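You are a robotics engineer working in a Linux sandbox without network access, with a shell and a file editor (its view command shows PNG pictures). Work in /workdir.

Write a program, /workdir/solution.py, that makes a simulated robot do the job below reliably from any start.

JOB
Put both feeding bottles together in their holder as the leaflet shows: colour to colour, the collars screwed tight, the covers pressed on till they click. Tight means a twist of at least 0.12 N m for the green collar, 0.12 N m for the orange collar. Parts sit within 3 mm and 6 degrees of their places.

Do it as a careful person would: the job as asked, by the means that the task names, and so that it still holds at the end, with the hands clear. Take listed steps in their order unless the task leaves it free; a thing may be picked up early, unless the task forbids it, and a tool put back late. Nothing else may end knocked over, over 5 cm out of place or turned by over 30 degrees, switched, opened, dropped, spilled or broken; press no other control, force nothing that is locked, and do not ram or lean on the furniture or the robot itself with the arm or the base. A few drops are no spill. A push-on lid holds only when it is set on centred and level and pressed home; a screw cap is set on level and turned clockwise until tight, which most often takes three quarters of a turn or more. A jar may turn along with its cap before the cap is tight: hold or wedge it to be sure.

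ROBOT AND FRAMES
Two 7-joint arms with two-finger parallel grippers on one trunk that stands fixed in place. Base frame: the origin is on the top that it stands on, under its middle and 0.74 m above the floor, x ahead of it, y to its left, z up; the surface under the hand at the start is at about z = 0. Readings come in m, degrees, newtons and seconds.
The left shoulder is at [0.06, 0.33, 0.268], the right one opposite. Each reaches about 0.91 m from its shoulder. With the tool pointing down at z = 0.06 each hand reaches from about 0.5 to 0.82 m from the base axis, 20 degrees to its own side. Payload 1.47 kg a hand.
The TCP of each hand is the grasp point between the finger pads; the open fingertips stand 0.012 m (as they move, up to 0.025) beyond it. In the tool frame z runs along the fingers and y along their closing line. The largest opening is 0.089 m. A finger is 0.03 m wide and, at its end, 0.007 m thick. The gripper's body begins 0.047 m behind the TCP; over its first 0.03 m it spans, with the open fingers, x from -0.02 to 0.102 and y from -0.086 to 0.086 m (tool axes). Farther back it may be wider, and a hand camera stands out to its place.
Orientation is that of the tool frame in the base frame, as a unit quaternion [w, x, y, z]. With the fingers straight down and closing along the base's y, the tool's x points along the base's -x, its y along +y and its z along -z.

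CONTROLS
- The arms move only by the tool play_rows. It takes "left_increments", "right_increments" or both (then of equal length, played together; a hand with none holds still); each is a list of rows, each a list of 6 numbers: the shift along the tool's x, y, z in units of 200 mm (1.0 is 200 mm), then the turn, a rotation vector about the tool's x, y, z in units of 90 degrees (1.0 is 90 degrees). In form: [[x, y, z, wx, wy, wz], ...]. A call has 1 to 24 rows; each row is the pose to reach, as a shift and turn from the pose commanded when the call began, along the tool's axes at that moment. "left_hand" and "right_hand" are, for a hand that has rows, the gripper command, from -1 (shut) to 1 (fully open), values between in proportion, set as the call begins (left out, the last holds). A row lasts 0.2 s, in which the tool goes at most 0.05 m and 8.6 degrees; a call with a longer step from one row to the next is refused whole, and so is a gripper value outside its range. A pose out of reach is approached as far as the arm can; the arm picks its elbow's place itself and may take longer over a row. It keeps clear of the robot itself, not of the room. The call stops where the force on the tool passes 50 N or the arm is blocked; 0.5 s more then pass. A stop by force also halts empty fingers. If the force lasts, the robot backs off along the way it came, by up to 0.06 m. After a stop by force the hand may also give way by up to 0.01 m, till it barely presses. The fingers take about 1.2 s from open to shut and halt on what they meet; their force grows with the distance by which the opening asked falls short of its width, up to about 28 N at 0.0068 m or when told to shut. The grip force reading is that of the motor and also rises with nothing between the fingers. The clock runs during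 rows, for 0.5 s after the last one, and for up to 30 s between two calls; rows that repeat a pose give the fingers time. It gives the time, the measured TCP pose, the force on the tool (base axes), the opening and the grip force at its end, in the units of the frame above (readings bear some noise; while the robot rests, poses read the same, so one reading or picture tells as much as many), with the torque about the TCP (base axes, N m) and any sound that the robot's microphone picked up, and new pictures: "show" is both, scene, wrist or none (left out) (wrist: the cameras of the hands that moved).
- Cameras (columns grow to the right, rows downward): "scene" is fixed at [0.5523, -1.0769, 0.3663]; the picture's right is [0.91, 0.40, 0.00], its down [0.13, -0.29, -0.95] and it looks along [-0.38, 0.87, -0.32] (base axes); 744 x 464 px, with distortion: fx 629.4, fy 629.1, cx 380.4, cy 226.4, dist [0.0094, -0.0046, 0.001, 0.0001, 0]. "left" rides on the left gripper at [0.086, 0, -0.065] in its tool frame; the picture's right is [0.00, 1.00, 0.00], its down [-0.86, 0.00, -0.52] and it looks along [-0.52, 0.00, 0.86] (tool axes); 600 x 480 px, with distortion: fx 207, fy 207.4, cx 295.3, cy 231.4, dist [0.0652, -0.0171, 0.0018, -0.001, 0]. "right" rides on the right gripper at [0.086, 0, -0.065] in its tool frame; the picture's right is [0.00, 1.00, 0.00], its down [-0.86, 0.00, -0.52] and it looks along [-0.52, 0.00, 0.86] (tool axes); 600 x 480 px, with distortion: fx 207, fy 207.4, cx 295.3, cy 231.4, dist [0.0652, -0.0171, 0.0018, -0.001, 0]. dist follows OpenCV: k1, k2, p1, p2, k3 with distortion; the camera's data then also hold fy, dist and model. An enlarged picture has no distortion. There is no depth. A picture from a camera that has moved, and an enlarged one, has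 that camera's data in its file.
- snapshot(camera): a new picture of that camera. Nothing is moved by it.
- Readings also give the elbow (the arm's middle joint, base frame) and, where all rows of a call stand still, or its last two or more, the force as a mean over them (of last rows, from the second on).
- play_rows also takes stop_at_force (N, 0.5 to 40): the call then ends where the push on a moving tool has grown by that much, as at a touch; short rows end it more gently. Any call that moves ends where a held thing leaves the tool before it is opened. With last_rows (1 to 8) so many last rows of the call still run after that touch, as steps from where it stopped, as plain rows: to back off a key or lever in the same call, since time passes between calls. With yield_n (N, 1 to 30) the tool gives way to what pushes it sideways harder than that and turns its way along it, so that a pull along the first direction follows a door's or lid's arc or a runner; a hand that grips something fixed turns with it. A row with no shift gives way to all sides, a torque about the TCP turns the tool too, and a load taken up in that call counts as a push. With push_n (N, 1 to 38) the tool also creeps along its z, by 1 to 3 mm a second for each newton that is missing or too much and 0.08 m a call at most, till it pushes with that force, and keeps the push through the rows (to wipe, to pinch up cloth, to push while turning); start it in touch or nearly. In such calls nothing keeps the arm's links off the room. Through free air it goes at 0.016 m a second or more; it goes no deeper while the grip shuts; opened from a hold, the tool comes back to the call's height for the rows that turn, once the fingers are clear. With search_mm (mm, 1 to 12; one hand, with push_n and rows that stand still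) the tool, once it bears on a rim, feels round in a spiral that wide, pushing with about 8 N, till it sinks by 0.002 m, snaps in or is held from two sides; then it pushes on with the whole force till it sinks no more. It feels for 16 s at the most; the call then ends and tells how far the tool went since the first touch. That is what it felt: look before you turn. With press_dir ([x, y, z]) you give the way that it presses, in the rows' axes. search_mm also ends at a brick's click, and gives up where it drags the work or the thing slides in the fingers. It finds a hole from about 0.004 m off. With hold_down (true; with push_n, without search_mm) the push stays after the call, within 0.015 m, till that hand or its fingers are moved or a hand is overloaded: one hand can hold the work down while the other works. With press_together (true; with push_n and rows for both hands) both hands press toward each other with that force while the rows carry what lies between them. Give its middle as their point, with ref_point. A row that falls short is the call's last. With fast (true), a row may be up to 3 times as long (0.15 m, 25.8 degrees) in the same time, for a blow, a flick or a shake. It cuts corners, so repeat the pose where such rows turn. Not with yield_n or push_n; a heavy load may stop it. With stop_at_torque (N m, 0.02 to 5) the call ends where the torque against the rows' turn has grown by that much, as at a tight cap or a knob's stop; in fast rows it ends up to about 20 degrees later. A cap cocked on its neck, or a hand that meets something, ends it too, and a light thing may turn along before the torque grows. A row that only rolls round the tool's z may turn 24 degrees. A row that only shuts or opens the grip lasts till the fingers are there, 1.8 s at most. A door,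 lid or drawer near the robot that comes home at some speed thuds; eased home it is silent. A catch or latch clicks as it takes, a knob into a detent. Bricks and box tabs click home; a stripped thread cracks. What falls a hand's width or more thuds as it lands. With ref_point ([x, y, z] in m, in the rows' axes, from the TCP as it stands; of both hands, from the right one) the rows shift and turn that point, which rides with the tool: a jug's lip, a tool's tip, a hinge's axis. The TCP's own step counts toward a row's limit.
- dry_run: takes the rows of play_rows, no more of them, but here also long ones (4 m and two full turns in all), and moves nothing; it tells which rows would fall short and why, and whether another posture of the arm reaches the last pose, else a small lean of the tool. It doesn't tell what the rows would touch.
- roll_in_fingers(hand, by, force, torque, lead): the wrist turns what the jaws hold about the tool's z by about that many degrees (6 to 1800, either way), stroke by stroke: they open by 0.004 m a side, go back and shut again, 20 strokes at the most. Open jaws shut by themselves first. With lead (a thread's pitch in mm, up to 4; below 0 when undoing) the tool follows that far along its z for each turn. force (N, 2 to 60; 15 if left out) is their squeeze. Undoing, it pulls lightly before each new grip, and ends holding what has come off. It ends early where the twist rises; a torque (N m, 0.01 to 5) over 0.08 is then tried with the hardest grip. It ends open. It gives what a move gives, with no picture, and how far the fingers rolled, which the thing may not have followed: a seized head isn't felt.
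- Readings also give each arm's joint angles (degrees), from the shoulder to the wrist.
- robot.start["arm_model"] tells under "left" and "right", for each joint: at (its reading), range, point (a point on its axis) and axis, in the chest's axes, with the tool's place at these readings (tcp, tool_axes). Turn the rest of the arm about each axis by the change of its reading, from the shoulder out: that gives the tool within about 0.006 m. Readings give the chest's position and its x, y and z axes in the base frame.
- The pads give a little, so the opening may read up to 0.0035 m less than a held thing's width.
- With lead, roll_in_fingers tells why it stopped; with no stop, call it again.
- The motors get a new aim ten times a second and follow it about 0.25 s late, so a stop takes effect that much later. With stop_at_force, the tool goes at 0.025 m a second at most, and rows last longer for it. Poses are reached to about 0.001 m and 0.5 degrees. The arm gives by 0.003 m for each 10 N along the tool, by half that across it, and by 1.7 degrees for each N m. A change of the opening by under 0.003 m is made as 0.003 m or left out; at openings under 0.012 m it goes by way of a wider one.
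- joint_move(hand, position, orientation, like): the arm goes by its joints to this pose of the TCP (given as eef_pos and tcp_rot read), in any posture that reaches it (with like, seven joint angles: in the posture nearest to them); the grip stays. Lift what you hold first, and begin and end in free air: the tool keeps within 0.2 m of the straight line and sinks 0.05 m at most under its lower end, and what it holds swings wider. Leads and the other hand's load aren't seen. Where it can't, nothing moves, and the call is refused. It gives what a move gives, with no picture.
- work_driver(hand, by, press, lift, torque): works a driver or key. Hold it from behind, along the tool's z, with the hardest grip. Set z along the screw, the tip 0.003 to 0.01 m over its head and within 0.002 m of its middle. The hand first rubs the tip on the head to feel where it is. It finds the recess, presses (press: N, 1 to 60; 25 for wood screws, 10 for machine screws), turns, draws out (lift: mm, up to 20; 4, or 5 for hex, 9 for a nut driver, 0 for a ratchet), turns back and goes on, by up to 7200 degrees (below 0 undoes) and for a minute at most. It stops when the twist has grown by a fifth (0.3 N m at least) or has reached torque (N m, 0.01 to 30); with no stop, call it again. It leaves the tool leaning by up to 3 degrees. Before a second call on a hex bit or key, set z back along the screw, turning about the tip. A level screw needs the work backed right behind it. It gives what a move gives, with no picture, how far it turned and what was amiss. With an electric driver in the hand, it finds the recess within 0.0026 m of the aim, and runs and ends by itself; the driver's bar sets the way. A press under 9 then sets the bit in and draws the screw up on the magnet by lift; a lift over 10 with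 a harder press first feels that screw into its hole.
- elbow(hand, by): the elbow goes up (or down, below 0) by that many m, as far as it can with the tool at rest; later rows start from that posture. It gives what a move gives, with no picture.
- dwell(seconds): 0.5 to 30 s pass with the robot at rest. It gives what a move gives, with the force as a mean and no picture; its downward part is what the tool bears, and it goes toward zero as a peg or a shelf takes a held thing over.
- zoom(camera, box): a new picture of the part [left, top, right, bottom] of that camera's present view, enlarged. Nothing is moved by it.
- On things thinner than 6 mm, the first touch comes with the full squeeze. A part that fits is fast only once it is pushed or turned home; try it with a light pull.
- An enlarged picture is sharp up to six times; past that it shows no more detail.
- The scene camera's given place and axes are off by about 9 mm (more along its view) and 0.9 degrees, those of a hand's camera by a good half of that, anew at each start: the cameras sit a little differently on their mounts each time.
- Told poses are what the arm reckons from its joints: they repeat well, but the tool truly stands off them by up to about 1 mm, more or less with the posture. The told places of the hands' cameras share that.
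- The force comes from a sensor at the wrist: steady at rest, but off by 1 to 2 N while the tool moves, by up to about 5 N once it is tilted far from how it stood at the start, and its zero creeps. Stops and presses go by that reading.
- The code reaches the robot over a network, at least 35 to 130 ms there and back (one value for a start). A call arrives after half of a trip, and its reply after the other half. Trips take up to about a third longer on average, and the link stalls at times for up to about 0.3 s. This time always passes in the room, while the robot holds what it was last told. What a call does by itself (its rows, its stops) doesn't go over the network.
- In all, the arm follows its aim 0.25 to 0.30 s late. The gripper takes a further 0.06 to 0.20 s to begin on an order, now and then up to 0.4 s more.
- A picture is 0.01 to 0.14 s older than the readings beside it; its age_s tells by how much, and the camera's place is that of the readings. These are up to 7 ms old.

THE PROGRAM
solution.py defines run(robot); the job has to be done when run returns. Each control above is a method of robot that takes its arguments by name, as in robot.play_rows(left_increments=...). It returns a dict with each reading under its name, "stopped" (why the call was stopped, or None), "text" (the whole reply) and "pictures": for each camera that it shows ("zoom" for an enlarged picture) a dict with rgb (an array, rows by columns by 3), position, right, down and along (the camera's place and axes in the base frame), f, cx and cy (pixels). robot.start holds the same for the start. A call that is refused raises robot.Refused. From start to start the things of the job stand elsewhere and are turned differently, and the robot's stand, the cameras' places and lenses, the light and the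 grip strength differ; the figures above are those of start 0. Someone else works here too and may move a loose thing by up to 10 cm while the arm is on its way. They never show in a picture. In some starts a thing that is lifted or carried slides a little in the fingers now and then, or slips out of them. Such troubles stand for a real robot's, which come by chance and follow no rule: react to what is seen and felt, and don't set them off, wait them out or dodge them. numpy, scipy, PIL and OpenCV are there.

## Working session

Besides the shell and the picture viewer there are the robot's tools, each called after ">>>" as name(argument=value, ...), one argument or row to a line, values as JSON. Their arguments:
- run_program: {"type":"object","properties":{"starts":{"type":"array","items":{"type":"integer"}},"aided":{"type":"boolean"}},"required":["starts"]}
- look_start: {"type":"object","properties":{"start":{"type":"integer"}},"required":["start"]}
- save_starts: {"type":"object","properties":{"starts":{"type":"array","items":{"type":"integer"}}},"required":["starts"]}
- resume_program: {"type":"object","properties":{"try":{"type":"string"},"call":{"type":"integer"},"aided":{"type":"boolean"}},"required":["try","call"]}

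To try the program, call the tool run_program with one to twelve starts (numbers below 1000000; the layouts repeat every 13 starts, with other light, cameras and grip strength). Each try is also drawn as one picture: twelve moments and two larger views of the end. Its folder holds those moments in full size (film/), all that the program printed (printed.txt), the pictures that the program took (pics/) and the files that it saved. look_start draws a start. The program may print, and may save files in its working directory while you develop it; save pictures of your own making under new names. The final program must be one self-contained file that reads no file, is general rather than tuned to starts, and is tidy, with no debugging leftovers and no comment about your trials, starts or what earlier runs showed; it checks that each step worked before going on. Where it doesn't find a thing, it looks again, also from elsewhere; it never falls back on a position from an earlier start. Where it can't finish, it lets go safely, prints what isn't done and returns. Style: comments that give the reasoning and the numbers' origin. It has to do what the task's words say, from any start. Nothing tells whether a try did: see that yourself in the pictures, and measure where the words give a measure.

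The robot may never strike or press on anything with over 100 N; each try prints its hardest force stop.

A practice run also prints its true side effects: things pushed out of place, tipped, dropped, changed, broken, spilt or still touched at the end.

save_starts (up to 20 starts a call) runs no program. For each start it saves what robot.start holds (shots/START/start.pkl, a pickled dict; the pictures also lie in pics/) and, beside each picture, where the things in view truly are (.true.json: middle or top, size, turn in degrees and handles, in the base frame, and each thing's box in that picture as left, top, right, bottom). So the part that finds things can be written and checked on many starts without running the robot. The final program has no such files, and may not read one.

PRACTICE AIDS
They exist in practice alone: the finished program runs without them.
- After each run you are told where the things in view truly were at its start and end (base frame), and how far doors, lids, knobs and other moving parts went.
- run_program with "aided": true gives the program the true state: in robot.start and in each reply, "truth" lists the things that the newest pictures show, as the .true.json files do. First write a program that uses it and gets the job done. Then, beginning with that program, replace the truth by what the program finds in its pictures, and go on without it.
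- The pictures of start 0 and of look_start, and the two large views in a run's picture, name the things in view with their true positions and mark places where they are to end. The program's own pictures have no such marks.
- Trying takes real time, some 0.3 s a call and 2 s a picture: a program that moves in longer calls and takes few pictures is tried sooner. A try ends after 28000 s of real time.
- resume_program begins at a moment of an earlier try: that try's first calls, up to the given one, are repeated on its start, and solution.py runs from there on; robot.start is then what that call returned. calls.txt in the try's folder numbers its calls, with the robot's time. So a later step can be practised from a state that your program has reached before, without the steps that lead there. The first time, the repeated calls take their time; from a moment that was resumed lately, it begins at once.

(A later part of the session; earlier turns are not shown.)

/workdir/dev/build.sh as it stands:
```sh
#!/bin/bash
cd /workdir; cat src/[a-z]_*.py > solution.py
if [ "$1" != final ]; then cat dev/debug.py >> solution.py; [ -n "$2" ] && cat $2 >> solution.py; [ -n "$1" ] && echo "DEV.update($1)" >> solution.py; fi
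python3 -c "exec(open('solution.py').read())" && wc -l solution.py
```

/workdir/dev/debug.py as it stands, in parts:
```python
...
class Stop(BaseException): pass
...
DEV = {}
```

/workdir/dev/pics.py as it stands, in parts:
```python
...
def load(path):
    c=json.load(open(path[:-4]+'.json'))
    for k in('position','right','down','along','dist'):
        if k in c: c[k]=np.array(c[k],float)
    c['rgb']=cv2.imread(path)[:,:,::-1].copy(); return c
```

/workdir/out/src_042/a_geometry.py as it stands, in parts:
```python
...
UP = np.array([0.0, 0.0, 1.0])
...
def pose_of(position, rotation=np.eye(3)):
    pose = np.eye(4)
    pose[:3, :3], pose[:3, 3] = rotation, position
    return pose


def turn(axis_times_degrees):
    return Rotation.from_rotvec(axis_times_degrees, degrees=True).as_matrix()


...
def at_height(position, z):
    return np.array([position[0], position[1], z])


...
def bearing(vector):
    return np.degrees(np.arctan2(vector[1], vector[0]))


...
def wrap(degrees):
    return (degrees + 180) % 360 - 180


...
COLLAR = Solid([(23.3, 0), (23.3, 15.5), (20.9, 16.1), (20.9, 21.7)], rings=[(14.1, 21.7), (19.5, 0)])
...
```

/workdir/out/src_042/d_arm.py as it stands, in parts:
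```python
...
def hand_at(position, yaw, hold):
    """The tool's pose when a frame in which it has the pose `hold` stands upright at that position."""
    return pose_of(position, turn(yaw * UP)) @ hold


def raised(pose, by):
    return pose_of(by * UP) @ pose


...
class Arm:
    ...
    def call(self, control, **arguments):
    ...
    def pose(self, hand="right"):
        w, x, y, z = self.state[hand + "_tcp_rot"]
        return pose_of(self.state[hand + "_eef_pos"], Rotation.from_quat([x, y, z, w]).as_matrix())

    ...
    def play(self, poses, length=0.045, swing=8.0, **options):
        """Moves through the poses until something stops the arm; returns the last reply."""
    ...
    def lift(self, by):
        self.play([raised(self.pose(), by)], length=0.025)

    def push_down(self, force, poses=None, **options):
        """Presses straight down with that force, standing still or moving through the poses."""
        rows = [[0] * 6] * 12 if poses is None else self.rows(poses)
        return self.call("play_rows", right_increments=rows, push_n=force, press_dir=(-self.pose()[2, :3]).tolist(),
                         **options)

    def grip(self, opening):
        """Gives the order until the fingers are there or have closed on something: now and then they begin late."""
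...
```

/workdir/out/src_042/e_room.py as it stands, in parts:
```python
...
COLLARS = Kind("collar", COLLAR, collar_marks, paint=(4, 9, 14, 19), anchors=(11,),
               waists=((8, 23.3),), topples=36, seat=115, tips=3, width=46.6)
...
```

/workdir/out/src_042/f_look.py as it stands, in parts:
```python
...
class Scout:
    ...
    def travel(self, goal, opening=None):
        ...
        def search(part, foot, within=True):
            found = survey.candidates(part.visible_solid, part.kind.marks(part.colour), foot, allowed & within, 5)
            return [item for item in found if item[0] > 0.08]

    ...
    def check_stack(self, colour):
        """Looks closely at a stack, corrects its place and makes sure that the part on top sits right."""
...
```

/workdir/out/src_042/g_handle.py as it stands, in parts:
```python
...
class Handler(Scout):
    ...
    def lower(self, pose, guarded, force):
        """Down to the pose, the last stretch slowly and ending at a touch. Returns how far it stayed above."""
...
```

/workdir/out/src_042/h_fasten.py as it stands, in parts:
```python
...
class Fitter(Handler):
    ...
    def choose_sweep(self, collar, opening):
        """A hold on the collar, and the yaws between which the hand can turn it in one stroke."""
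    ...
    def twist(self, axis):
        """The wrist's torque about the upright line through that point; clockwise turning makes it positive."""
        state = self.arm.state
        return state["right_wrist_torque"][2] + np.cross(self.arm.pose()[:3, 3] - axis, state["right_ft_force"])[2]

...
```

```bash
cd /workdir; ls runs/043_start87; ls runs/043_start87/film; tail -5 runs/043_start87/calls.txt | cut -c1-300; grep -n "stop_at_torque" runs/043_start87/calls.txt | tail -3 | cut -c1-400; ls runs/043_start87/pics | tail -5
```

```text
calls.txt
film
film.png
pics
printed.txt
solution.py
00_0s.png
01_24s.png
02_46s.png
03_69s.png
04_90s.png
05_114s.png
06_144s.png
07_180s.png
08_229s.png
09_288s.png
10_357s.png
11_423s.png
359 418.6 s play_rows
360 419.8 s play_rows
361 419.9 s zoom
362 421.5 s play_rows
363 423.2 s joint_move
394_zoom.png
398_zoom.json
398_zoom.png
404_zoom.json
404_zoom.png
```

View /workdir/runs/043_start94/film.png

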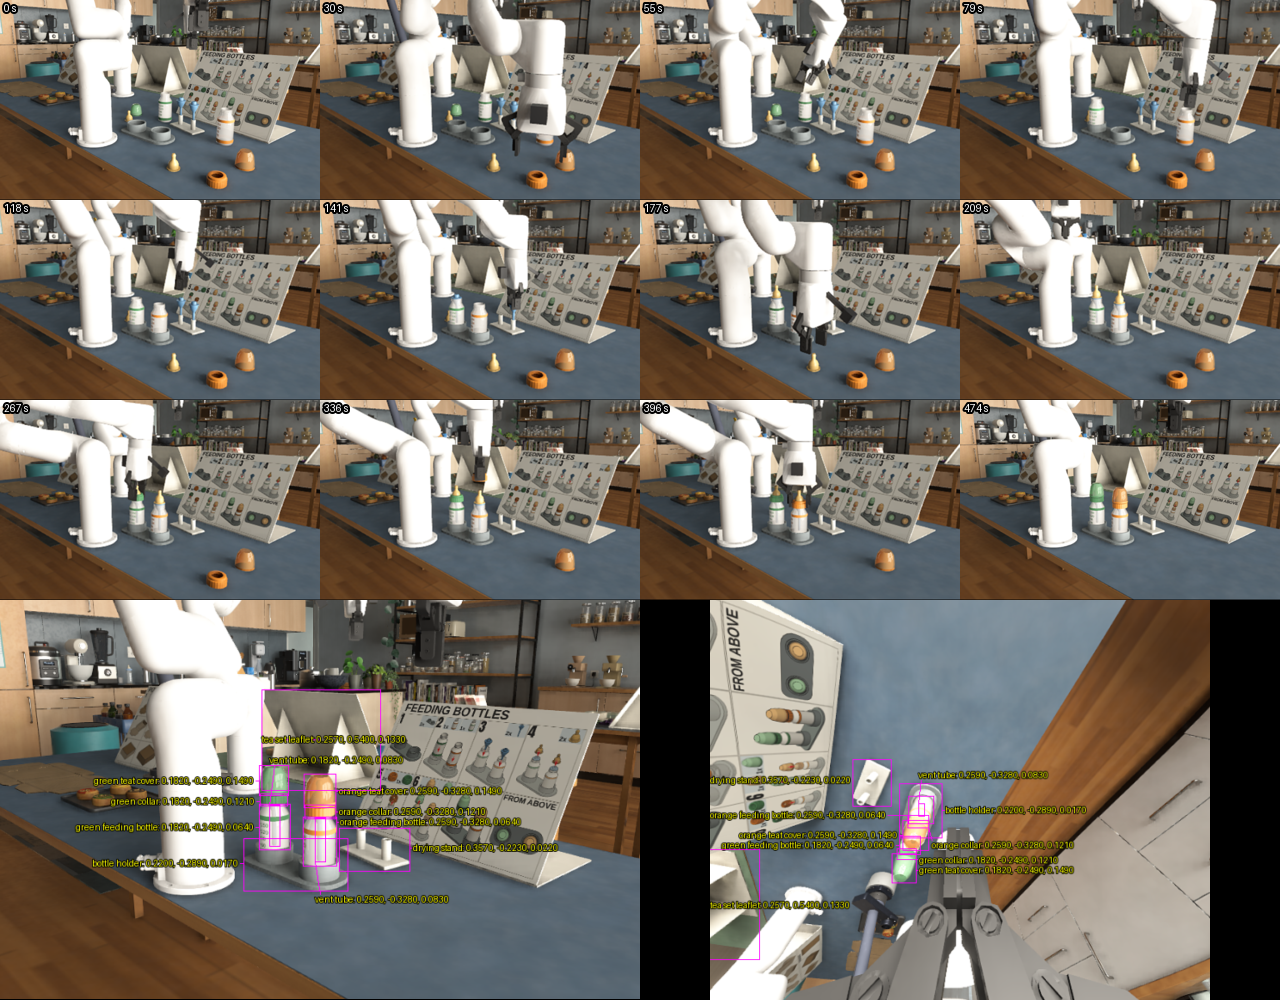

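```bash
cd /workdir; cat > dev/margins.py <<'EOF'
import re, sys, glob, numpy as np
runs = [r for p in sys.argv[1:] for r in sorted(glob.glob(f'/workdir/runs/{p}*/log.txt'))]
meas, stack, top, turns, errs, herr = [], [], [], [], [], []
for r in runs:
    name = r.split('/')[-2]; tot = None; L = open(r).read().split('\n')
    for i, l in enumerate(L):
        bad = i and 'TROUBLE' in L[i-1]
        if l.startswith('screw'): tot = [name, l.split()[1], 0, []]; turns.append(tot)
        m = re.match(r'  stroke push=(\d+) turned=(-?\d+) twist=(\S+)', l)
        if m: tot[2] += int(m[2]); tot[3].append((int(m[1]), int(m[2]), float(m[3])))
        m = re.match(r'  measure (.*) pic(\d+) .*score=(\S+)(?: err=\[(.*?)\])?', l)
        if m and not bad:
            meas.append((float(m[3]), name, m[1], m[2]))
            if m[4]: errs.append((round(float(np.hypot(*map(float, m[4].split()[:2]))), 1), name, m[1], m[2]))
        m = re.match(r'  stack (.*) pic(\d+) .*scores=\[(.*?)\] top=\[(.*?)\]', l)
        if m and not bad:
            s = list(map(float, m[3].split(','))); stack.append((min(s), name, m[1], m[2])); top.append((round(float(np.hypot(*map(float, m[4].split()))), 1), name, m[1], m[2]))
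        m = re.match(r'  hold pic(\d+).*exact=True.*\(tool\) \[(.*?)\]', l)
        if m: herr.append((round(float(np.hypot(*map(float, m[2].split()[:2]))), 1), name, m[1]))
print(len(runs), 'runs'); print('measure', len(meas), sorted(meas)[:6]); print('stack', len(stack), sorted(stack)[:6]); print('top off', sorted(top)[-5:]); print('err', sorted(errs)[-5:]); print('hold err', sorted(herr)[-6:])
print('turns', sorted(t[2] for t in turns))
for t in sorted(turns, key=lambda t: t[2])[:3] + sorted(turns, key=lambda t: t[3][-1][2] if t[3] else 0)[:4]: print(t)
EOF
python3 dev/margins.py 035 042 030
```

```text
27 runs
measure 614 [(0.38, '042_start54', 'green cover', '109'), (0.39, '030_start68', 'vent tube of the orange bottle', '54'), (0.43, '030_start68', 'vent tube of the orange bottle', '55'), (0.43, '042_start46', 'vent tube of the green bottle', '25'), (0.44, '042_start57', 'vent tube of the green bottle', '25'), (0.45, '042_start75', 'green cover', '77')]
stack 708 [(0.43, '030_start75', 'green cover', '117'), (0.44, '030_start75', 'green cover', '118'), (0.44, '042_start75', 'green cover', '81'), (0.45, '035_start80', 'green cover', '101'), (0.45, '042_start54', 'green cover', '113'), (0.45, '042_start75', 'orange cover', '102')]
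top off [(1.2, '035_start84', 'orange cover', '78'), (1.3, '030_start72', 'orange cover', '123'), (1.4, '042_start54', 'green cover', '113'), (1.5, '030_start72', 'green cover', '101'), (1.9, '030_start72', 'green cover', '102')]
err [(2.8, '042_start75', 'orange cover', '97'), (3.0, '030_start75', 'green cover', '113'), (3.0, '042_start54', 'green cover', '109'), (3.1, '042_start57', 'green collar', '61'), (3.2, '030_start68', 'vent tube of the orange bottle', '55')]
hold err [(2.6, '042_start75', '28'), (2.7, '030_start75', '84'), (2.8, '030_start68', '58'), (2.9, '030_start70', '38'), (3.5, '030_start71', '16'), (3.6, '042_start75', '40')]
turns [550, 551, 554, 555, 557, 558, 558, 558, 558, 558, 558, 559, 559, 559, 560, 560, 561, 561, 561, 562, 562, 562, 563, 564, 564, 564, 565, 565, 565, 565, 565, 566, 567, 568, 569, 569, 569, 571, 572, 574, 574, 575, 577, 580, 580, 586, 596, 604, 608, 611]
['042_start54', 'green', 550, [(7, 160, 0.019), (7, 160, 0.022), (7, 160, 0.032), (7, 70, 0.173)]]
['042_start79', 'green', 551, [(7, 120, 0.04), (7, 120, 0.034), (7, 120, 0.011), (7, 120, 0.012), (7, 70, 0.08), (14, 1, 0.3)]]
['042_start42', 'green', 554, [(7, 120, 0.02), (7, 120, 0.033), (7, 120, 0.03), (7, 120, 0.022), (7, 71, 0.132), (14, 3, 0.3)]]
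['042_start54', 'green', 550, [(7, 160, 0.019), (7, 160, 0.022), (7, 160, 0.032), (7, 70, 0.173)]]
['035_start78', 'green', 604, [(7, 160, 0.012), (7, 160, 0.02), (7, 160, 0.024), (7, 70, 0.073), (14, 39, 0.114), (17, 15, 0.3)]]
['035_start78', 'orange', 562, [(7, 160, 0.033), (7, 160, 0.011), (7, 160, 0.035), (7, 70, 0.145), (14, 12, 0.3)]]
['035_start79', 'green', 557, [(7, 120, 0.01), (7, 120, 0.021), (7, 120, 0.012), (7, 120, 0.041), (7, 70, 0.073), (14, 7, 0.3)]]
```

```bash
cd /workdir; grep -n -A30 "^screw green" runs/042_start54/log.txt | cut -c1-200 | tail -22; python3 -c "
import pickle; print(sorted(pickle.load(open('runs/042_start54/states.pkl','rb'))))"; grep -E "camera|measure|hold pic" runs/042_start75/log.txt | cut -c1-150 | head -36
```

```text
354-    #407 t=418.4 [12] p=[ 236.7 -298.3  139. ] tw=80 ln=0.3 F=[0.4, -0.3, 0.1] T=0.01 w=60.8 g=0.0 e=402  
355-    #408 t=420.4 [1, -1.0] p=[ 236.8 -298.4  139.1] tw=80 ln=0.3 F=[0.6, -0.3, 0.4] T=0.01 w=45.6 g=26.7 e=402  
356-    #409 t=425.9 [24, 7] p=[ 238.9 -296.9  137.7] tw=-80 ln=0.3 F=[-1.1, 0.3, 6.3] T=0.03 w=45.6 g=27.0 e=444  
357-    #410 t=427.5 [1, 0.36] p=[ 238.9 -296.8  137.7] tw=-80 ln=0.4 F=[0.5, -0.2, 0.2] T=0.01 w=60.8 g=0.1 e=444  
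358-  stroke push=7 turned=160 twist=0.022
359-    #411 t=430.7 [12] p=[ 237.5 -298.6  137.2] tw=80 ln=0.4 F=[0.5, -0.1, 0.0] T=0.02 w=60.8 g=0.1 e=413  
360-    #412 t=432.6 [1, -1.0] p=[ 237.5 -298.7  137.3] tw=80 ln=0.3 F=[0.4, -0.4, 0.2] T=0.0 w=46.8 g=27.4 e=412  
361-    #413 t=438.1 [24, 7] p=[ 238.3 -297.   135.6] tw=-80 ln=0.5 F=[-1.0, 0.3, 6.0] T=0.05 w=46.8 g=27.3 e=438  
362-    #414 t=439.5 [1, 0.36] p=[ 238.3 -297.   135.7] tw=-80 ln=0.3 F=[0.3, -0.5, 0.2] T=0.02 w=60.8 g=0.1 e=438  
363-  stroke push=7 turned=160 twist=0.032
364-    #415 t=442.6 [12] p=[ 237.3 -298.3  135.9] tw=80 ln=0.1 F=[0.3, -0.4, 0.0] T=0.0 w=60.8 g=0.1 e=415  
365-    #416 t=444.6 [1, -1.0] p=[ 237.4 -298.3  136. ] tw=80 ln=0.1 F=[0.5, -0.5, 0.1] T=0.0 w=46.8 g=27.5 e=415  
366-    #417 t=448.6 [15, 7] p=[ 237.4 -297.1  135.3] tw=10 ln=0.6 F=[-2.8, 0.3, 8.2] T=0.17 w=46.8 g=27.4 e=436  
367-    #418 t=450.3 [1, 0.36] p=[ 237.4 -297.   135.3] tw=9 ln=0.6 F=[0.4, -0.4, 0.0] T=0.0 w=60.8 g=0.0 e=436  
368-  stroke push=7 turned=70 twist=0.173
369-    #419 t=451.5 [3] p=[ 237.2 -297.4  196.5] tw=10 ln=0.3 F=[0.5, -0.6, -0.1] T=0.01 w=60.5 g=0.0 e=431  
370-  stack green collar pic82 moved=[0.5 0.9] scores=[0.57, 0.51] top=[ 0.1 -0.1] err=[ 1.2 -0.1  0. ] tilt=0
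371-    #421 t=452.7 [] p=[ 237.6 -297.6  196.9] tw=10 ln=0.2 F=[0.4, -0.3, 0.0] T=0.02 w=60.8 g=0.1 e=431 ['right hand out of reach, approached as far as the arm can: row 1'] 
372-pick_standing orange collar #423
373-    #424 t=455.9 [10, 0.5] p=[ 400.1 -543.   150.6] tw=-0 ln=0.2 F=[0.3, -0.2, 0.2] T=0.01 w=66.8 g=0.1 e=564  
374-  measure orange collar pic83 moved=[ 0.2 -0.1] score=0.71 err=[ 1.1 -0.2  0. ] tilt=0
375-    #426 t=457.7 [5] p=[ 401.5 -541.7   54.4] tw=0 ln=0.2 F=[0.2, 0.0, 0.3] T=0.0 w=66.8 g=0.1 e=553  
[31, 51, 60, 70, 80, 90, 99, 109, 118, 128, 145, 248, 268, 298, 311, 322, 331, 346, 357, 367, 378, 388, 398, 420, 430, 439, 466, 476, 492, 503, 520, 535, 546, 555, 565, 576]
  camera [-2.2 -0.4  3.8] [0.03, -0.33, 0.45]
  measure green bottle pic12 moved=[ 1.9 -1.7] score=0.73 err=[-0.  -0.6  0. ] tilt=0
  measure green bottle pic13 moved=[ 0.3 -0.3] score=0.76 err=[ 0.3 -1.   0. ] tilt=0
  hold pic16 hold=[ 2.5  0.  80.7] exact=True  true-mine middle (tool) [2.2 0.5 0. ] tilt 0
  measure orange bottle pic18 moved=[-2.5 -0.4] score=0.67 err=[-0.5 -0.8  0. ] tilt=0
  measure orange bottle pic19 moved=[-0.1 -0.6] score=0.65 err=[-0.5 -1.4  0. ] tilt=0
  hold pic22 hold=[ 1.5  0.  78.6] exact=True  true-mine middle (tool) [ 1.2 -0.5  0.5] tilt 0
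  measure vent tube of the green bottle pic24 moved=[ 3.1 -1.5] score=0.53 err=[-0.2 -1.3  0. ] tilt=0
  measure vent tube of the green bottle pic25 moved=[ 0.5 -0.3] score=0.53 err=[ 0.3 -1.6  0. ] tilt=0
  hold pic28 hold=[  1.    0.  103.5] exact=True  true-mine middle (tool) [2.5 0.7 0. ] tilt 1
  measure vent tube of the orange bottle pic30 moved=[ 4.6 -1.1] score=0.56 err=[ 0.5 -1.3  0. ] tilt=0
  measure vent tube of the orange bottle pic31 moved=[ 0.3 -0.2] score=0.50 err=[ 0.8 -1.4  0. ] tilt=0
  hold pic34 hold=[  1.8   0.  102.2] exact=True  true-mine middle (tool) [1.5 0.1 0.5] tilt 1
  measure teat of the green bottle pic36 moved=[ 3.5 -1.6] score=0.75 err=[-0.1 -0.6  0. ] tilt=0
  measure teat of the green bottle pic37 moved=[ 0.5 -0.2] score=0.59 err=[ 0.3 -0.7  0. ] tilt=0
  hold pic40 hold=[ 3.8  0.  32.5] exact=True  true-mine middle (tool) [ 3.6  0.3 -2.2] tilt 3
  measure teat of the orange bottle pic42 moved=[ 1.6 -2.9] score=0.79 err=[-0.5 -0.2  0. ] tilt=0
  measure teat of the orange bottle pic43 moved=[ 0.6 -1. ] score=0.74 err=[ 0.2 -1.2  0. ] tilt=0
  measure teat of the orange bottle pic54 moved=[-0.4 -0.1] score=0.78 err=[-0.6 -1.1  0. ] tilt=0
  measure teat of the orange bottle pic55 moved=[ 0.3 -0.6] score=0.74 err=[-0.2 -1.7  0. ] tilt=0
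  hold pic58 hold=[ 0.6  0.  29.3] exact=True  true-mine middle (tool) [ 1.5 -0.6 -0.9] tilt 0
  measure green collar pic60 moved=[2.7 0.4] score=0.67 err=[ 0.2 -1.2  0. ] tilt=0
  measure green collar pic61 moved=[1. 0.] score=0.65 err=[ 1.3 -1.2  0. ] tilt=0
  hold pic64 hold=[ 1.   0.  28.9] exact=True  true-mine middle (tool) [ 2.2  0.5 -0.8] tilt 0
    #265 t=331.0 [16, 14] p=[ 216.  -260.6  133.1] tw=68 ln=0.5 F=[-0.6, -0.2, 0.7] T=0.0 w=45.5 g=25.3 e=414 ['stopped in row 10 (right hand): the to
  measure orange collar pic68 moved=[ 3.8 -4.9] score=0.72 err=[-1.   0.1  0. ] tilt=0
  measure orange collar pic69 moved=[-0.1 -0.7] score=0.68 err=[-1.1 -0.6  0. ] tilt=0
  hold pic72 hold=[-0.1  0.  26.1] exact=True  true-mine middle (tool) [ 1.6 -0.7  0.4] tilt 0
    #311 t=409.6 [16, 14] p=[ 283.4 -346.1  134.1] tw=67 ln=0.2 F=[-0.7, 0.4, 1.4] T=0.0 w=45.5 g=25.7 e=491 ['stopped in row 10 (right hand): the tor
  measure green cover pic76 moved=[1.7 0.4] score=0.66 err=[ 0.7 -1.3  0. ] tilt=0
  measure green cover pic77 moved=[2.  0.9] score=0.45 err=[ 2.7 -0.4  0. ] tilt=0
  hold pic80 hold=[-1.3  0.  26.4] exact=True  true-mine middle (tool) [-0.3  1.   0.8] tilt 1
  measure orange cover pic84 moved=[ 0.4 -2.4] score=0.68 err=[-0.9 -0.4  0. ] tilt=0
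  measure orange cover pic85 moved=[ 1.3 -1.5] score=0.59 err=[ 0.4 -2.   0. ] tilt=0
  measure orange cover pic96 moved=[-0.1 -0.5] score=0.68 err=[-0.3 -0.9  0. ] tilt=0
  measure orange cover pic97 moved=[ 1.5 -1.6] score=0.47 err=[ 1.2 -2.5  0. ] tilt=0
```

```bash
cd /workdir; cat > dev/x5.py <<'EOF'
# how much twist does it take to undo a collar that was called tight?
def exp(self, part):
    collar = self.room.parts[COLLARS, DEV['colour']]
    opening = 2 * COLLAR.radius + 0.014
    hold, first, last = self.choose_sweep(collar, opening)
    yaw = (first + last) / 2
    self.travel(raised(hand_at(collar.position, yaw, hold), 0.06), opening)
    self.check_stack(collar.colour)
    self.lower(hand_at(collar.position, yaw, hold), 0.03, 6)
    self.arm.grip(0)
    self.arm.push_down(24)
    y0, out = bearing(self.arm.pose()[:3, 0]), []
    up = self.arm.pose()[2, :3]
    for i in range(26):
        self.arm.call('play_rows', right_increments=[[0, 0, 0, *(up * (1.0 if i < 16 else 3) / 90)]] * 2)
        out.append((round(wrap(bearing(self.arm.pose()[:3, 0]) - y0), 1), round(float(self.twist(collar.position)), 3), self.arm.state['right_ft_force'][2]))
    print([tuple(map(float, o)) for o in out])
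    self.arm.grip(opening); self.arm.lift(0.06); self.check_stack(collar.colour)
    raise Stop('done')
EOF
dev/build.sh "troubles=2, clock=600, resume=('042_start54',420), hook=exp, colour='green'" dev/x5.py
```

```text
2126 solution.py
```

>>> resume_program(
  try="042_start54",
  call=420,
  aided=true,
)

```text
start 54: the program ran to its end; ended at 492 s after 36 calls; force stops 0; side effects: none; picture: runs/044_start54/film.png
truly, at the start (base frame, m): bottle holder middle [0.258, -0.348, 0.017], turned -66.0 degrees; green feeding bottle middle [0.164, -0.096, 0.056], turned -63.0 degrees; vent tube middle [0.35, -0.165, 0.059], turned -71.0 degrees; teat middle [0.058, -0.212, 0.021], turned -17.0 degrees; orange feeding bottle middle [0.451, -0.284, 0.056], turned -60.0 degrees; vent tube middle [0.372, -0.231, 0.059], turned -71.0 degrees; teat middle [0.388, -0.451, 0.021], turned -78.0 degrees; green teat cover middle [0.209, 0.01, 0.023], turned 16.0 degrees; orange collar middle [0.4, -0.542, 0.011], turned 17.0 degrees; orange teat cover middle [0.522, -0.476, 0.023], turned 74.0 degrees; feeding bottle leaflet middle [0.461, -0.027, 0.133], turned -46.0 degrees; drying stand middle [0.361, -0.198, 0.022], turned -71.0 degrees
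truly, at the end (base frame, m): bottle holder middle [0.26, -0.348, 0.017], turned -66.0 degrees; green feeding bottle middle [0.239, -0.298, 0.064], turned -79.0 degrees; vent tube middle [0.238, -0.298, 0.083], turned -7.0 degrees; teat middle [0.238, -0.298, 0.144], turned -172.0 degrees; orange feeding bottle middle [0.283, -0.398, 0.064], turned -83.0 degrees; vent tube middle [0.283, -0.399, 0.083], turned -108.0 degrees; teat middle [0.283, -0.399, 0.144], turned -77.0 degrees; green collar middle [0.239, -0.298, 0.121], turned 152.0 degrees; green teat cover middle [0.209, 0.01, 0.023], turned 16.0 degrees; orange collar middle [0.4, -0.542, 0.011], turned 17.0 degrees; orange teat cover middle [0.522, -0.476, 0.023], turned 74.0 degrees; drying stand middle [0.361, -0.198, 0.022], turned -72.0 degrees; feeding bottle leaflet middle [0.461, -0.027, 0.133], turned -46.0 degrees; tea set leaflet middle [0.257, 0.54, 0.133], turned 135.0 degrees
[(1.0, -0.049, 21.2), (2.0, -0.038, 21.1), (3.0, -0.065, 20.9), (3.9, -0.067, 21.2), (5.1, -0.104, 19.5), (6.0, -0.067, 19.5), (6.9, -0.111, 19.2), (7.7, -0.064, 19.6), (8.9, -0.073, 19.3), (9.9, -0.151, 19.5), (10.9, -0.041, 19.0), (12.0, -0.063, 19.4), (13.0, -0.046, 19.4), (13.9, -0.043, 19.3), (15.1, -0.095, 19.8), (15.9, -0.1, 20.2), (18.9, -0.101, 20.1), (21.9, -0.116, 20.1), (25.1, -0.085, 20.2), (28.0, -0.088, 20.1), (31.0, -0.055, 20.3), (34.0, -0.064, 20.5), (36.9, -0.062, 20.4), (40.1, -0.083, 20.7), (43.0, -0.052, 20.6), (46.0, -0.05, 20.5)]
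EXC Stop('done')
calls 456 pics 2 cpu 1s 144MB twists [] troubles: []
```

```bash
cd /workdir; cat > dev/x5.py <<'EOF'
# torque against the angle between collar and bottle
def exp(self, part):
    colour = DEV['colour']; collar = self.room.parts[COLLARS, colour]
    opening = 2 * COLLAR.radius + 0.014
    hold, first, last = self.choose_sweep(collar, opening)
    yaw = (first + last) / 2
    self.travel(raised(hand_at(collar.position, yaw, hold), 0.06), opening)
    self.check_stack(collar.colour)
    self.lower(hand_at(collar.position, yaw, hold), 0.03, 6)
    def rel():
        self.arm.call('snapshot', camera='right')
        t = {x['name']: x for x in N['truth']}
        c, b = t.get(f'{colour} collar'), t.get(f'{colour} feeding bottle')
        if not X: X.append(1); print(c)
        return (c and c['yaw'], b and b['yaw'], c and b and wrap(c['yaw'] - b['yaw']))
    def go(by, push, stop, step=2.0):
        self.arm.grip(0)
        start = self.arm.pose(); n = int(np.ceil(abs(by) / step)); about = pose_of(at_height(collar.position, 0))
        poses = [about @ pose_of(np.zeros(3), turn(-by * i / n * UP)) @ np.linalg.inv(about) @ start for i in range(1, n + 1)]
        r = self.arm.push_down(push, [start] * 6 + poses, stop_at_torque=stop)
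        turned, tw, f = -wrap(bearing(self.arm.pose()[:3, 0]) - bearing(start[:3, 0])), self.twist(collar.position), r['right_ft_force']
        self.arm.grip(opening); z = self.twist(collar.position)
        y = bearing(self.arm.pose()[:3, 0])
        self.arm.play([hand_at(collar.position + 0.0003 * push * UP, y, hold)])
        print(f"by {by} push {push} stop {stop}: turned {turned:.1f} twist {tw - z:.3f} F {f} {'STOP' if r['stopped'] else ''} {r.get('heard') or ''}", rel())
    print('begin', rel())
    for a in DEV['plan']: go(*a)
    raise Stop('done')
X = []
EOF
dev/build.sh "troubles=2, clock=800, resume=('042_start54',420), hook=exp, colour='green', plan=[(-8,20,0.12),(-8,20,0.16),(-8,20,0.2),(-10,20,1),(-10,20,1),(-20,20,1),(10,20,1),(10,20,1),(6,20,1),(6,20,1),(6,20,1),(6,20,1),(6,20,1),(12,20,1),(-8,20,0.12),(-8,20,0.2),(-10,20,1)]" dev/x5.py
```

```text
2136 solution.py
```

>>> resume_program(
  try="042_start54",
  call=420,
  aided=true,
)

```text
start 54: the program ran to its end; ended at 580 s after 91 calls; force stops 0; side effects: none; picture: runs/045_start54/film.png
truly, at the start (base frame, m): bottle holder middle [0.258, -0.348, 0.017], turned -66.0 degrees; green feeding bottle middle [0.164, -0.096, 0.056], turned -63.0 degrees; vent tube middle [0.35, -0.165, 0.059], turned -71.0 degrees; teat middle [0.058, -0.212, 0.021], turned -17.0 degrees; orange feeding bottle middle [0.451, -0.284, 0.056], turned -60.0 degrees; vent tube middle [0.372, -0.231, 0.059], turned -71.0 degrees; teat middle [0.388, -0.451, 0.021], turned -78.0 degrees; green teat cover middle [0.209, 0.01, 0.023], turned 16.0 degrees; orange collar middle [0.4, -0.542, 0.011], turned 17.0 degrees; orange teat cover middle [0.522, -0.476, 0.023], turned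 74.0 degrees; feeding bottle leaflet middle [0.461, -0.027, 0.133], turned -46.0 degrees; drying stand middle [0.361, -0.198, 0.022], turned -71.0 degrees
truly, at the end (base frame, m): bottle holder middle [0.261, -0.347, 0.017], turned -67.0 degrees; green feeding bottle middle [0.24, -0.297, 0.064], turned -98.0 degrees; vent tube middle [0.24, -0.298, 0.083], turned -26.0 degrees; teat middle [0.24, -0.297, 0.144], turned 169.0 degrees; orange feeding bottle middle [0.283, -0.398, 0.064], turned -84.0 degrees; vent tube middle [0.283, -0.398, 0.083], turned -108.0 degrees; teat middle [0.283, -0.398, 0.144], turned -77.0 degrees; green collar middle [0.24, -0.297, 0.121], turned 112.0 degrees; green teat cover middle [0.209, 0.01, 0.023], turned 16.0 degrees; orange collar middle [0.4, -0.542, 0.011], turned 17.0 degrees; orange teat cover middle [0.522, -0.476, 0.023], turned 74.0 degrees; drying stand middle [0.361, -0.198, 0.022], turned -72.0 degrees; feeding bottle leaflet middle [0.461, -0.027, 0.133], turned -46.0 degrees; tea set leaflet middle [0.257, 0.54, 0.133], turned 135.0 degrees
{'name': 'green collar', 'centre': [0.237, -0.297, 0.121], 'size': [0.047, 0.047, 0.022], 'yaw': 104.0, 'tilt': 0, 'foot_top_z': [0.11, 0.131]}
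begin (104.0, -104.0, -152.0)
by -8 push 20 stop 0.12: turned -1.8 twist -0.019 F [-1.2, -0.2, 1.3] STOP  (107.0, -101.0, -152.0)
by -8 push 20 stop 0.16: turned -0.7 twist -0.000 F [0.0, -0.3, 0.1] STOP  (107.0, -102.0, -151.0)
by -8 push 20 stop 0.2: turned -2.8 twist 0.000 F [-0.5, -0.5, 0.9] STOP  (110.0, -100.0, -150.0)
by -10 push 20 stop 1: turned -9.4 twist -0.131 F [-2.9, -0.7, 18.6]   (119.0, -97.0, -144.0)
by -10 push 20 stop 1: turned -9.4 twist -0.102 F [-2.3, -2.7, 21.1]   (129.0, -96.0, -135.0)
by -20 push 20 stop 1: turned -19.8 twist -0.058 F [-3.5, -2.4, 19.9]   (150.0, -94.0, -116.0)
by 10 push 20 stop 1: turned 9.5 twist 0.011 F [-1.8, -2.7, 19.5]   (141.0, -94.0, -125.0)
by 10 push 20 stop 1: turned 10.0 twist 0.019 F [-1.7, -2.0, 18.2]   (134.0, -95.0, -131.0)
by 6 push 20 stop 1: turned 6.0 twist 0.022 F [-1.6, -2.3, 17.1]   (132.0, -95.0, -133.0)
by 6 push 20 stop 1: turned 5.5 twist 0.101 F [-3.2, -0.4, 19.2]   (127.0, -95.0, -138.0)
by 6 push 20 stop 1: turned 5.7 twist 0.112 F [-3.8, -0.6, 19.6]   (122.0, -95.0, -143.0)
by 6 push 20 stop 1: turned 5.5 twist 0.130 F [-4.4, 0.3, 19.7]   (117.0, -96.0, -147.0)
by 6 push 20 stop 1: turned 5.3 twist 0.133 F [-4.8, 0.4, 19.9]   (111.0, -100.0, -149.0)
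by 12 push 20 stop 1: turned 11.3 twist 0.298 F [-4.9, -0.4, 19.7]   (99.0, -103.0, -158.0)
by -8 push 20 stop 0.12: turned -3.4 twist -0.001 F [-0.6, 0.2, 1.6] STOP  (102.0, -101.0, -157.0)
by -8 push 20 stop 0.2: turned -1.4 twist -0.020 F [-0.2, -0.2, 1.4] STOP  (104.0, -101.0, -155.0)
by -10 push 20 stop 1: turned -9.3 twist -0.178 F [-2.4, 0.2, 18.7]   (112.0, -98.0, -150.0)
EXC Stop('done')
calls 511 pics 19 cpu 1s 128MB twists [] troubles: []
```

```bash
cd /workdir; cat > dev/tight.py <<'EOF'
import re, sys, glob, pickle, numpy as np
out = []
for r in [r for p in sys.argv[1:] for r in sorted(glob.glob(f'/workdir/runs/{p}*/log.txt'))]:
    name = r.split('/')[-2]; L = open(r).read().split('\n'); LOG = pickle.load(open(r[:-3] + 'pkl', 'rb'))
    by = {e['n']: e for e in LOG if e.get('what') == 'measure'}
    for i, l in enumerate(L):
        if not l.startswith('screw'): continue
        c = l.split()[1]; pics, st, rows = [], [], None
        for k in L[i + 1:]:
            if not k.startswith(' '): break
            if m := re.match(r'  stack .* pic(\d+)', k): pics.append(int(m[1]))
            if m := re.match(r'  stroke push=(\d+) turned=(-?\d+) twist=(\S+)', k): st.append((int(m[1]), int(m[2]), float(m[3])))
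            if m := re.search(r'stopped in row (\d+)', k): rows = int(m[1])
        def rel(n):
            t = {x['name']: x for x in by[n]['truth']}
            return t[c + ' collar']['yaw'] - t[c + ' feeding bottle']['yaw'], t[c + ' collar']['foot_top_z'][0]
        try: (a, za), (b, zb) = rel(pics[0]), rel(pics[1])
        except Exception as e: continue
        out.append(((a - b) % 360 + 360, name, c, za, zb, rows, [s for s in st if s[0] > 7 or s[2] > 0.06]))
for o in sorted(out): print(o)
EOF
python3 dev/tight.py 042 030 028 027
```

```text
(522.0, '027_start62', 'green', 0.116, 0.11, 12, [(7, 70, 0.094), (14, 18, 0.3)])
(524.0, '028_start58', 'green', 0.116, 0.11, 10, [(14, 12, 0.3)])
(524.0, '030_start72', 'orange', 0.116, 0.11, 10, [(7, 70, 0.08), (14, 14, 0.3)])
(525.0, '030_start76', 'orange', 0.116, 0.11, 11, [(7, 70, 0.122), (14, 11, 0.3)])
(529.0, '042_start65', 'green', 0.116, 0.11, 13, [(14, 24, 0.3)])
(531.0, '030_start76', 'green', 0.116, 0.11, 15, [(7, 70, 0.08), (14, 30, 0.3)])
(531.0, '042_start65', 'orange', 0.116, 0.11, 11, [(7, 70, 0.084), (14, 14, 0.3)])
(532.0, '028_start53', 'green', 0.116, 0.11, None, [(7, 70, 0.188)])
(532.0, '030_start75', 'orange', 0.116, 0.11, 12, [(7, 70, 0.103), (14, 17, 0.3)])
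(533.0, '028_start59', 'orange', 0.116, 0.11, None, [(7, 70, 0.169)])
(534.0, '027_start57', 'orange', 0.116, 0.11, 10, [(7, 70, 0.111), (14, 13, 0.3)])
(535.0, '042_start54', 'green', 0.116, 0.11, None, [(7, 70, 0.173)])
(538.0, '028_start64', 'green', 0.116, 0.11, 13, [(7, 70, 0.129), (14, 20, 0.3)])
(539.0, '028_start59', 'green', 0.116, 0.11, 10, [(7, 70, 0.097), (14, 13, 0.3)])
(539.0, '028_start66', 'orange', 0.116, 0.11, 9, [(7, 70, 0.152), (14, 2, 0.3)])
(539.0, '030_start70', 'orange', 0.116, 0.11, 13, [(7, 70, 0.104), (14, 25, 0.3)])
(539.0, '042_start42', 'green', 0.116, 0.11, 9, [(7, 71, 0.132), (14, 3, 0.3)])
(539.0, '042_start46', 'orange', 0.116, 0.11, 9, [(7, 70, 0.101), (14, 9, 0.3)])
(539.0, '042_start57', 'green', 0.116, 0.11, 16, [(7, 70, 0.141), (14, 36, 0.3)])
(540.0, '027_start52', 'green', 0.116, 0.11, 9, [(7, 70, 0.132), (14, 5, 0.3)])
(540.0, '027_start52', 'orange', 0.116, 0.11, 11, [(7, 70, 0.12), (14, 14, 0.3)])
(540.0, '027_start57', 'green', 0.116, 0.11, 9, [(7, 70, 0.139), (14, 4, 0.3)])
(540.0, '027_start60', 'green', 0.116, 0.11, 10, [(7, 70, 0.093), (14, 12, 0.3)])
(540.0, '027_start60', 'orange', 0.116, 0.11, 13, [(7, 70, 0.071), (14, 23, 0.3)])
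(540.0, '027_start61', 'green', 0.116, 0.11, 12, [(7, 70, 0.11), (14, 17, 0.3)])
(540.0, '027_start61', 'orange', 0.116, 0.11, 9, [(7, 70, 0.071), (14, 40, 0.091), (17, 5, 0.3)])
(540.0, '027_start62', 'orange', 0.116, 0.11, 10, [(7, 69, 0.111), (14, 12, 0.3)])
(540.0, '027_start63', 'green', 0.116, 0.11, None, [(7, 69, 0.121), (14, 40, 0.172)])
(540.0, '028_start53', 'orange', 0.116, 0.11, 13, [(7, 71, 0.1), (14, 24, 0.3)])
(540.0, '028_start54', 'green', 0.116, 0.11, 10, [(7, 71, 0.113), (14, 13, 0.3)])
(540.0, '028_start54', 'orange', 0.116, 0.11, 9, [(7, 70, 0.112), (14, 9, 0.3)])
(540.0, '028_start55', 'orange', 0.116, 0.11, 13, [(7, 70, 0.112), (14, 21, 0.3)])
(540.0, '028_start56', 'green', 0.116, 0.11, 10, [(7, 70, 0.082), (14, 13, 0.3)])
(540.0, '028_start56', 'orange', 0.116, 0.11, 11, [(7, 70, 0.112), (14, 14, 0.3)])
(540.0, '028_start64', 'orange', 0.116, 0.11, 12, [(7, 70, 0.1), (14, 15, 0.3)])
(540.0, '028_start66', 'green', 0.116, 0.11, 9, [(7, 69, 0.102), (14, 8, 0.3)])
(540.0, '030_start68', 'green', 0.116, 0.11, 13, [(7, 71, 0.124), (14, 23, 0.3)])
(540.0, '030_start70', 'green', 0.116, 0.11, 12, [(7, 71, 0.08), (14, 19, 0.3)])
(540.0, '030_start71', 'green', 0.116, 0.11, 12, [(7, 70, 0.118), (14, 15, 0.3)])
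(540.0, '030_start71', 'orange', 0.116, 0.11, 9, [(7, 70, 0.143), (14, 9, 0.3)])
(540.0, '030_start72', 'green', 0.116, 0.11, 9, [(7, 90, 0.1), (7, 10, 0.113), (14, 5, 0.3)])
(540.0, '030_start75', 'green', 0.116, 0.11, 12, [(7, 70, 0.11), (14, 18, 0.3)])
(540.0, '030_start77', 'green', 0.116, 0.11, 9, [(7, 70, 0.08), (14, 40, 0.051), (17, 6, 0.3)])
(540.0, '042_start42', 'orange', 0.116, 0.11, 10, [(7, 70, 0.121), (14, 11, 0.3)])
(540.0, '042_start46', 'green', 0.116, 0.11, 9, [(7, 90, 0.092), (7, 10, 0.092), (14, 8, 0.3)])
(540.0, '042_start54', 'orange', 0.116, 0.11, 9, [(7, 71, 0.133), (14, 10, 0.3)])
(540.0, '042_start68', 'green', 0.116, 0.11, 13, [(7, 70, 0.094), (14, 19, 0.3)])
(540.0, '042_start68', 'orange', 0.116, 0.11, 13, [(7, 70, 0.14), (14, 19, 0.3)])
(540.0, '042_start75', 'green', 0.116, 0.11, 10, [(7, 70, 0.1), (14, 12, 0.3)])
(540.0, '042_start75', 'orange', 0.116, 0.11, 10, [(7, 70, 0.103), (14, 14, 0.3)])
(540.0, '042_start77', 'green', 0.116, 0.11, 13, [(7, 70, 0.12), (14, 40, 0.1), (17, 18, 0.3)])
(540.0, '042_start77', 'orange', 0.116, 0.11, 12, [(7, 70, 0.14), (14, 16, 0.3)])
(540.0, '042_start79', 'green', 0.116, 0.11, 8, [(7, 70, 0.08), (14, 1, 0.3)])
(540.0, '042_start79', 'orange', 0.116, 0.11, 10, [(7, 70, 0.111), (14, 10, 0.3)])
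(541.0, '027_start63', 'orange', 0.116, 0.11, 12, [(7, 70, 0.112), (14, 16, 0.3)])
(541.0, '028_start55', 'green', 0.116, 0.11, 13, [(7, 70, 0.083), (14, 23, 0.3)])
(541.0, '028_start58', 'orange', 0.116, 0.11, None, [(7, 70, 0.168)])
(541.0, '030_start68', 'orange', 0.116, 0.11, 11, [(7, 71, 0.113), (14, 15, 0.3)])
(541.0, '030_start77', 'orange', 0.116, 0.11, 11, [(7, 71, 0.1), (14, 14, 0.3)])
(541.0, '042_start57', 'orange', 0.116, 0.11, 10, [(7, 70, 0.069), (14, 10, 0.3)])
```

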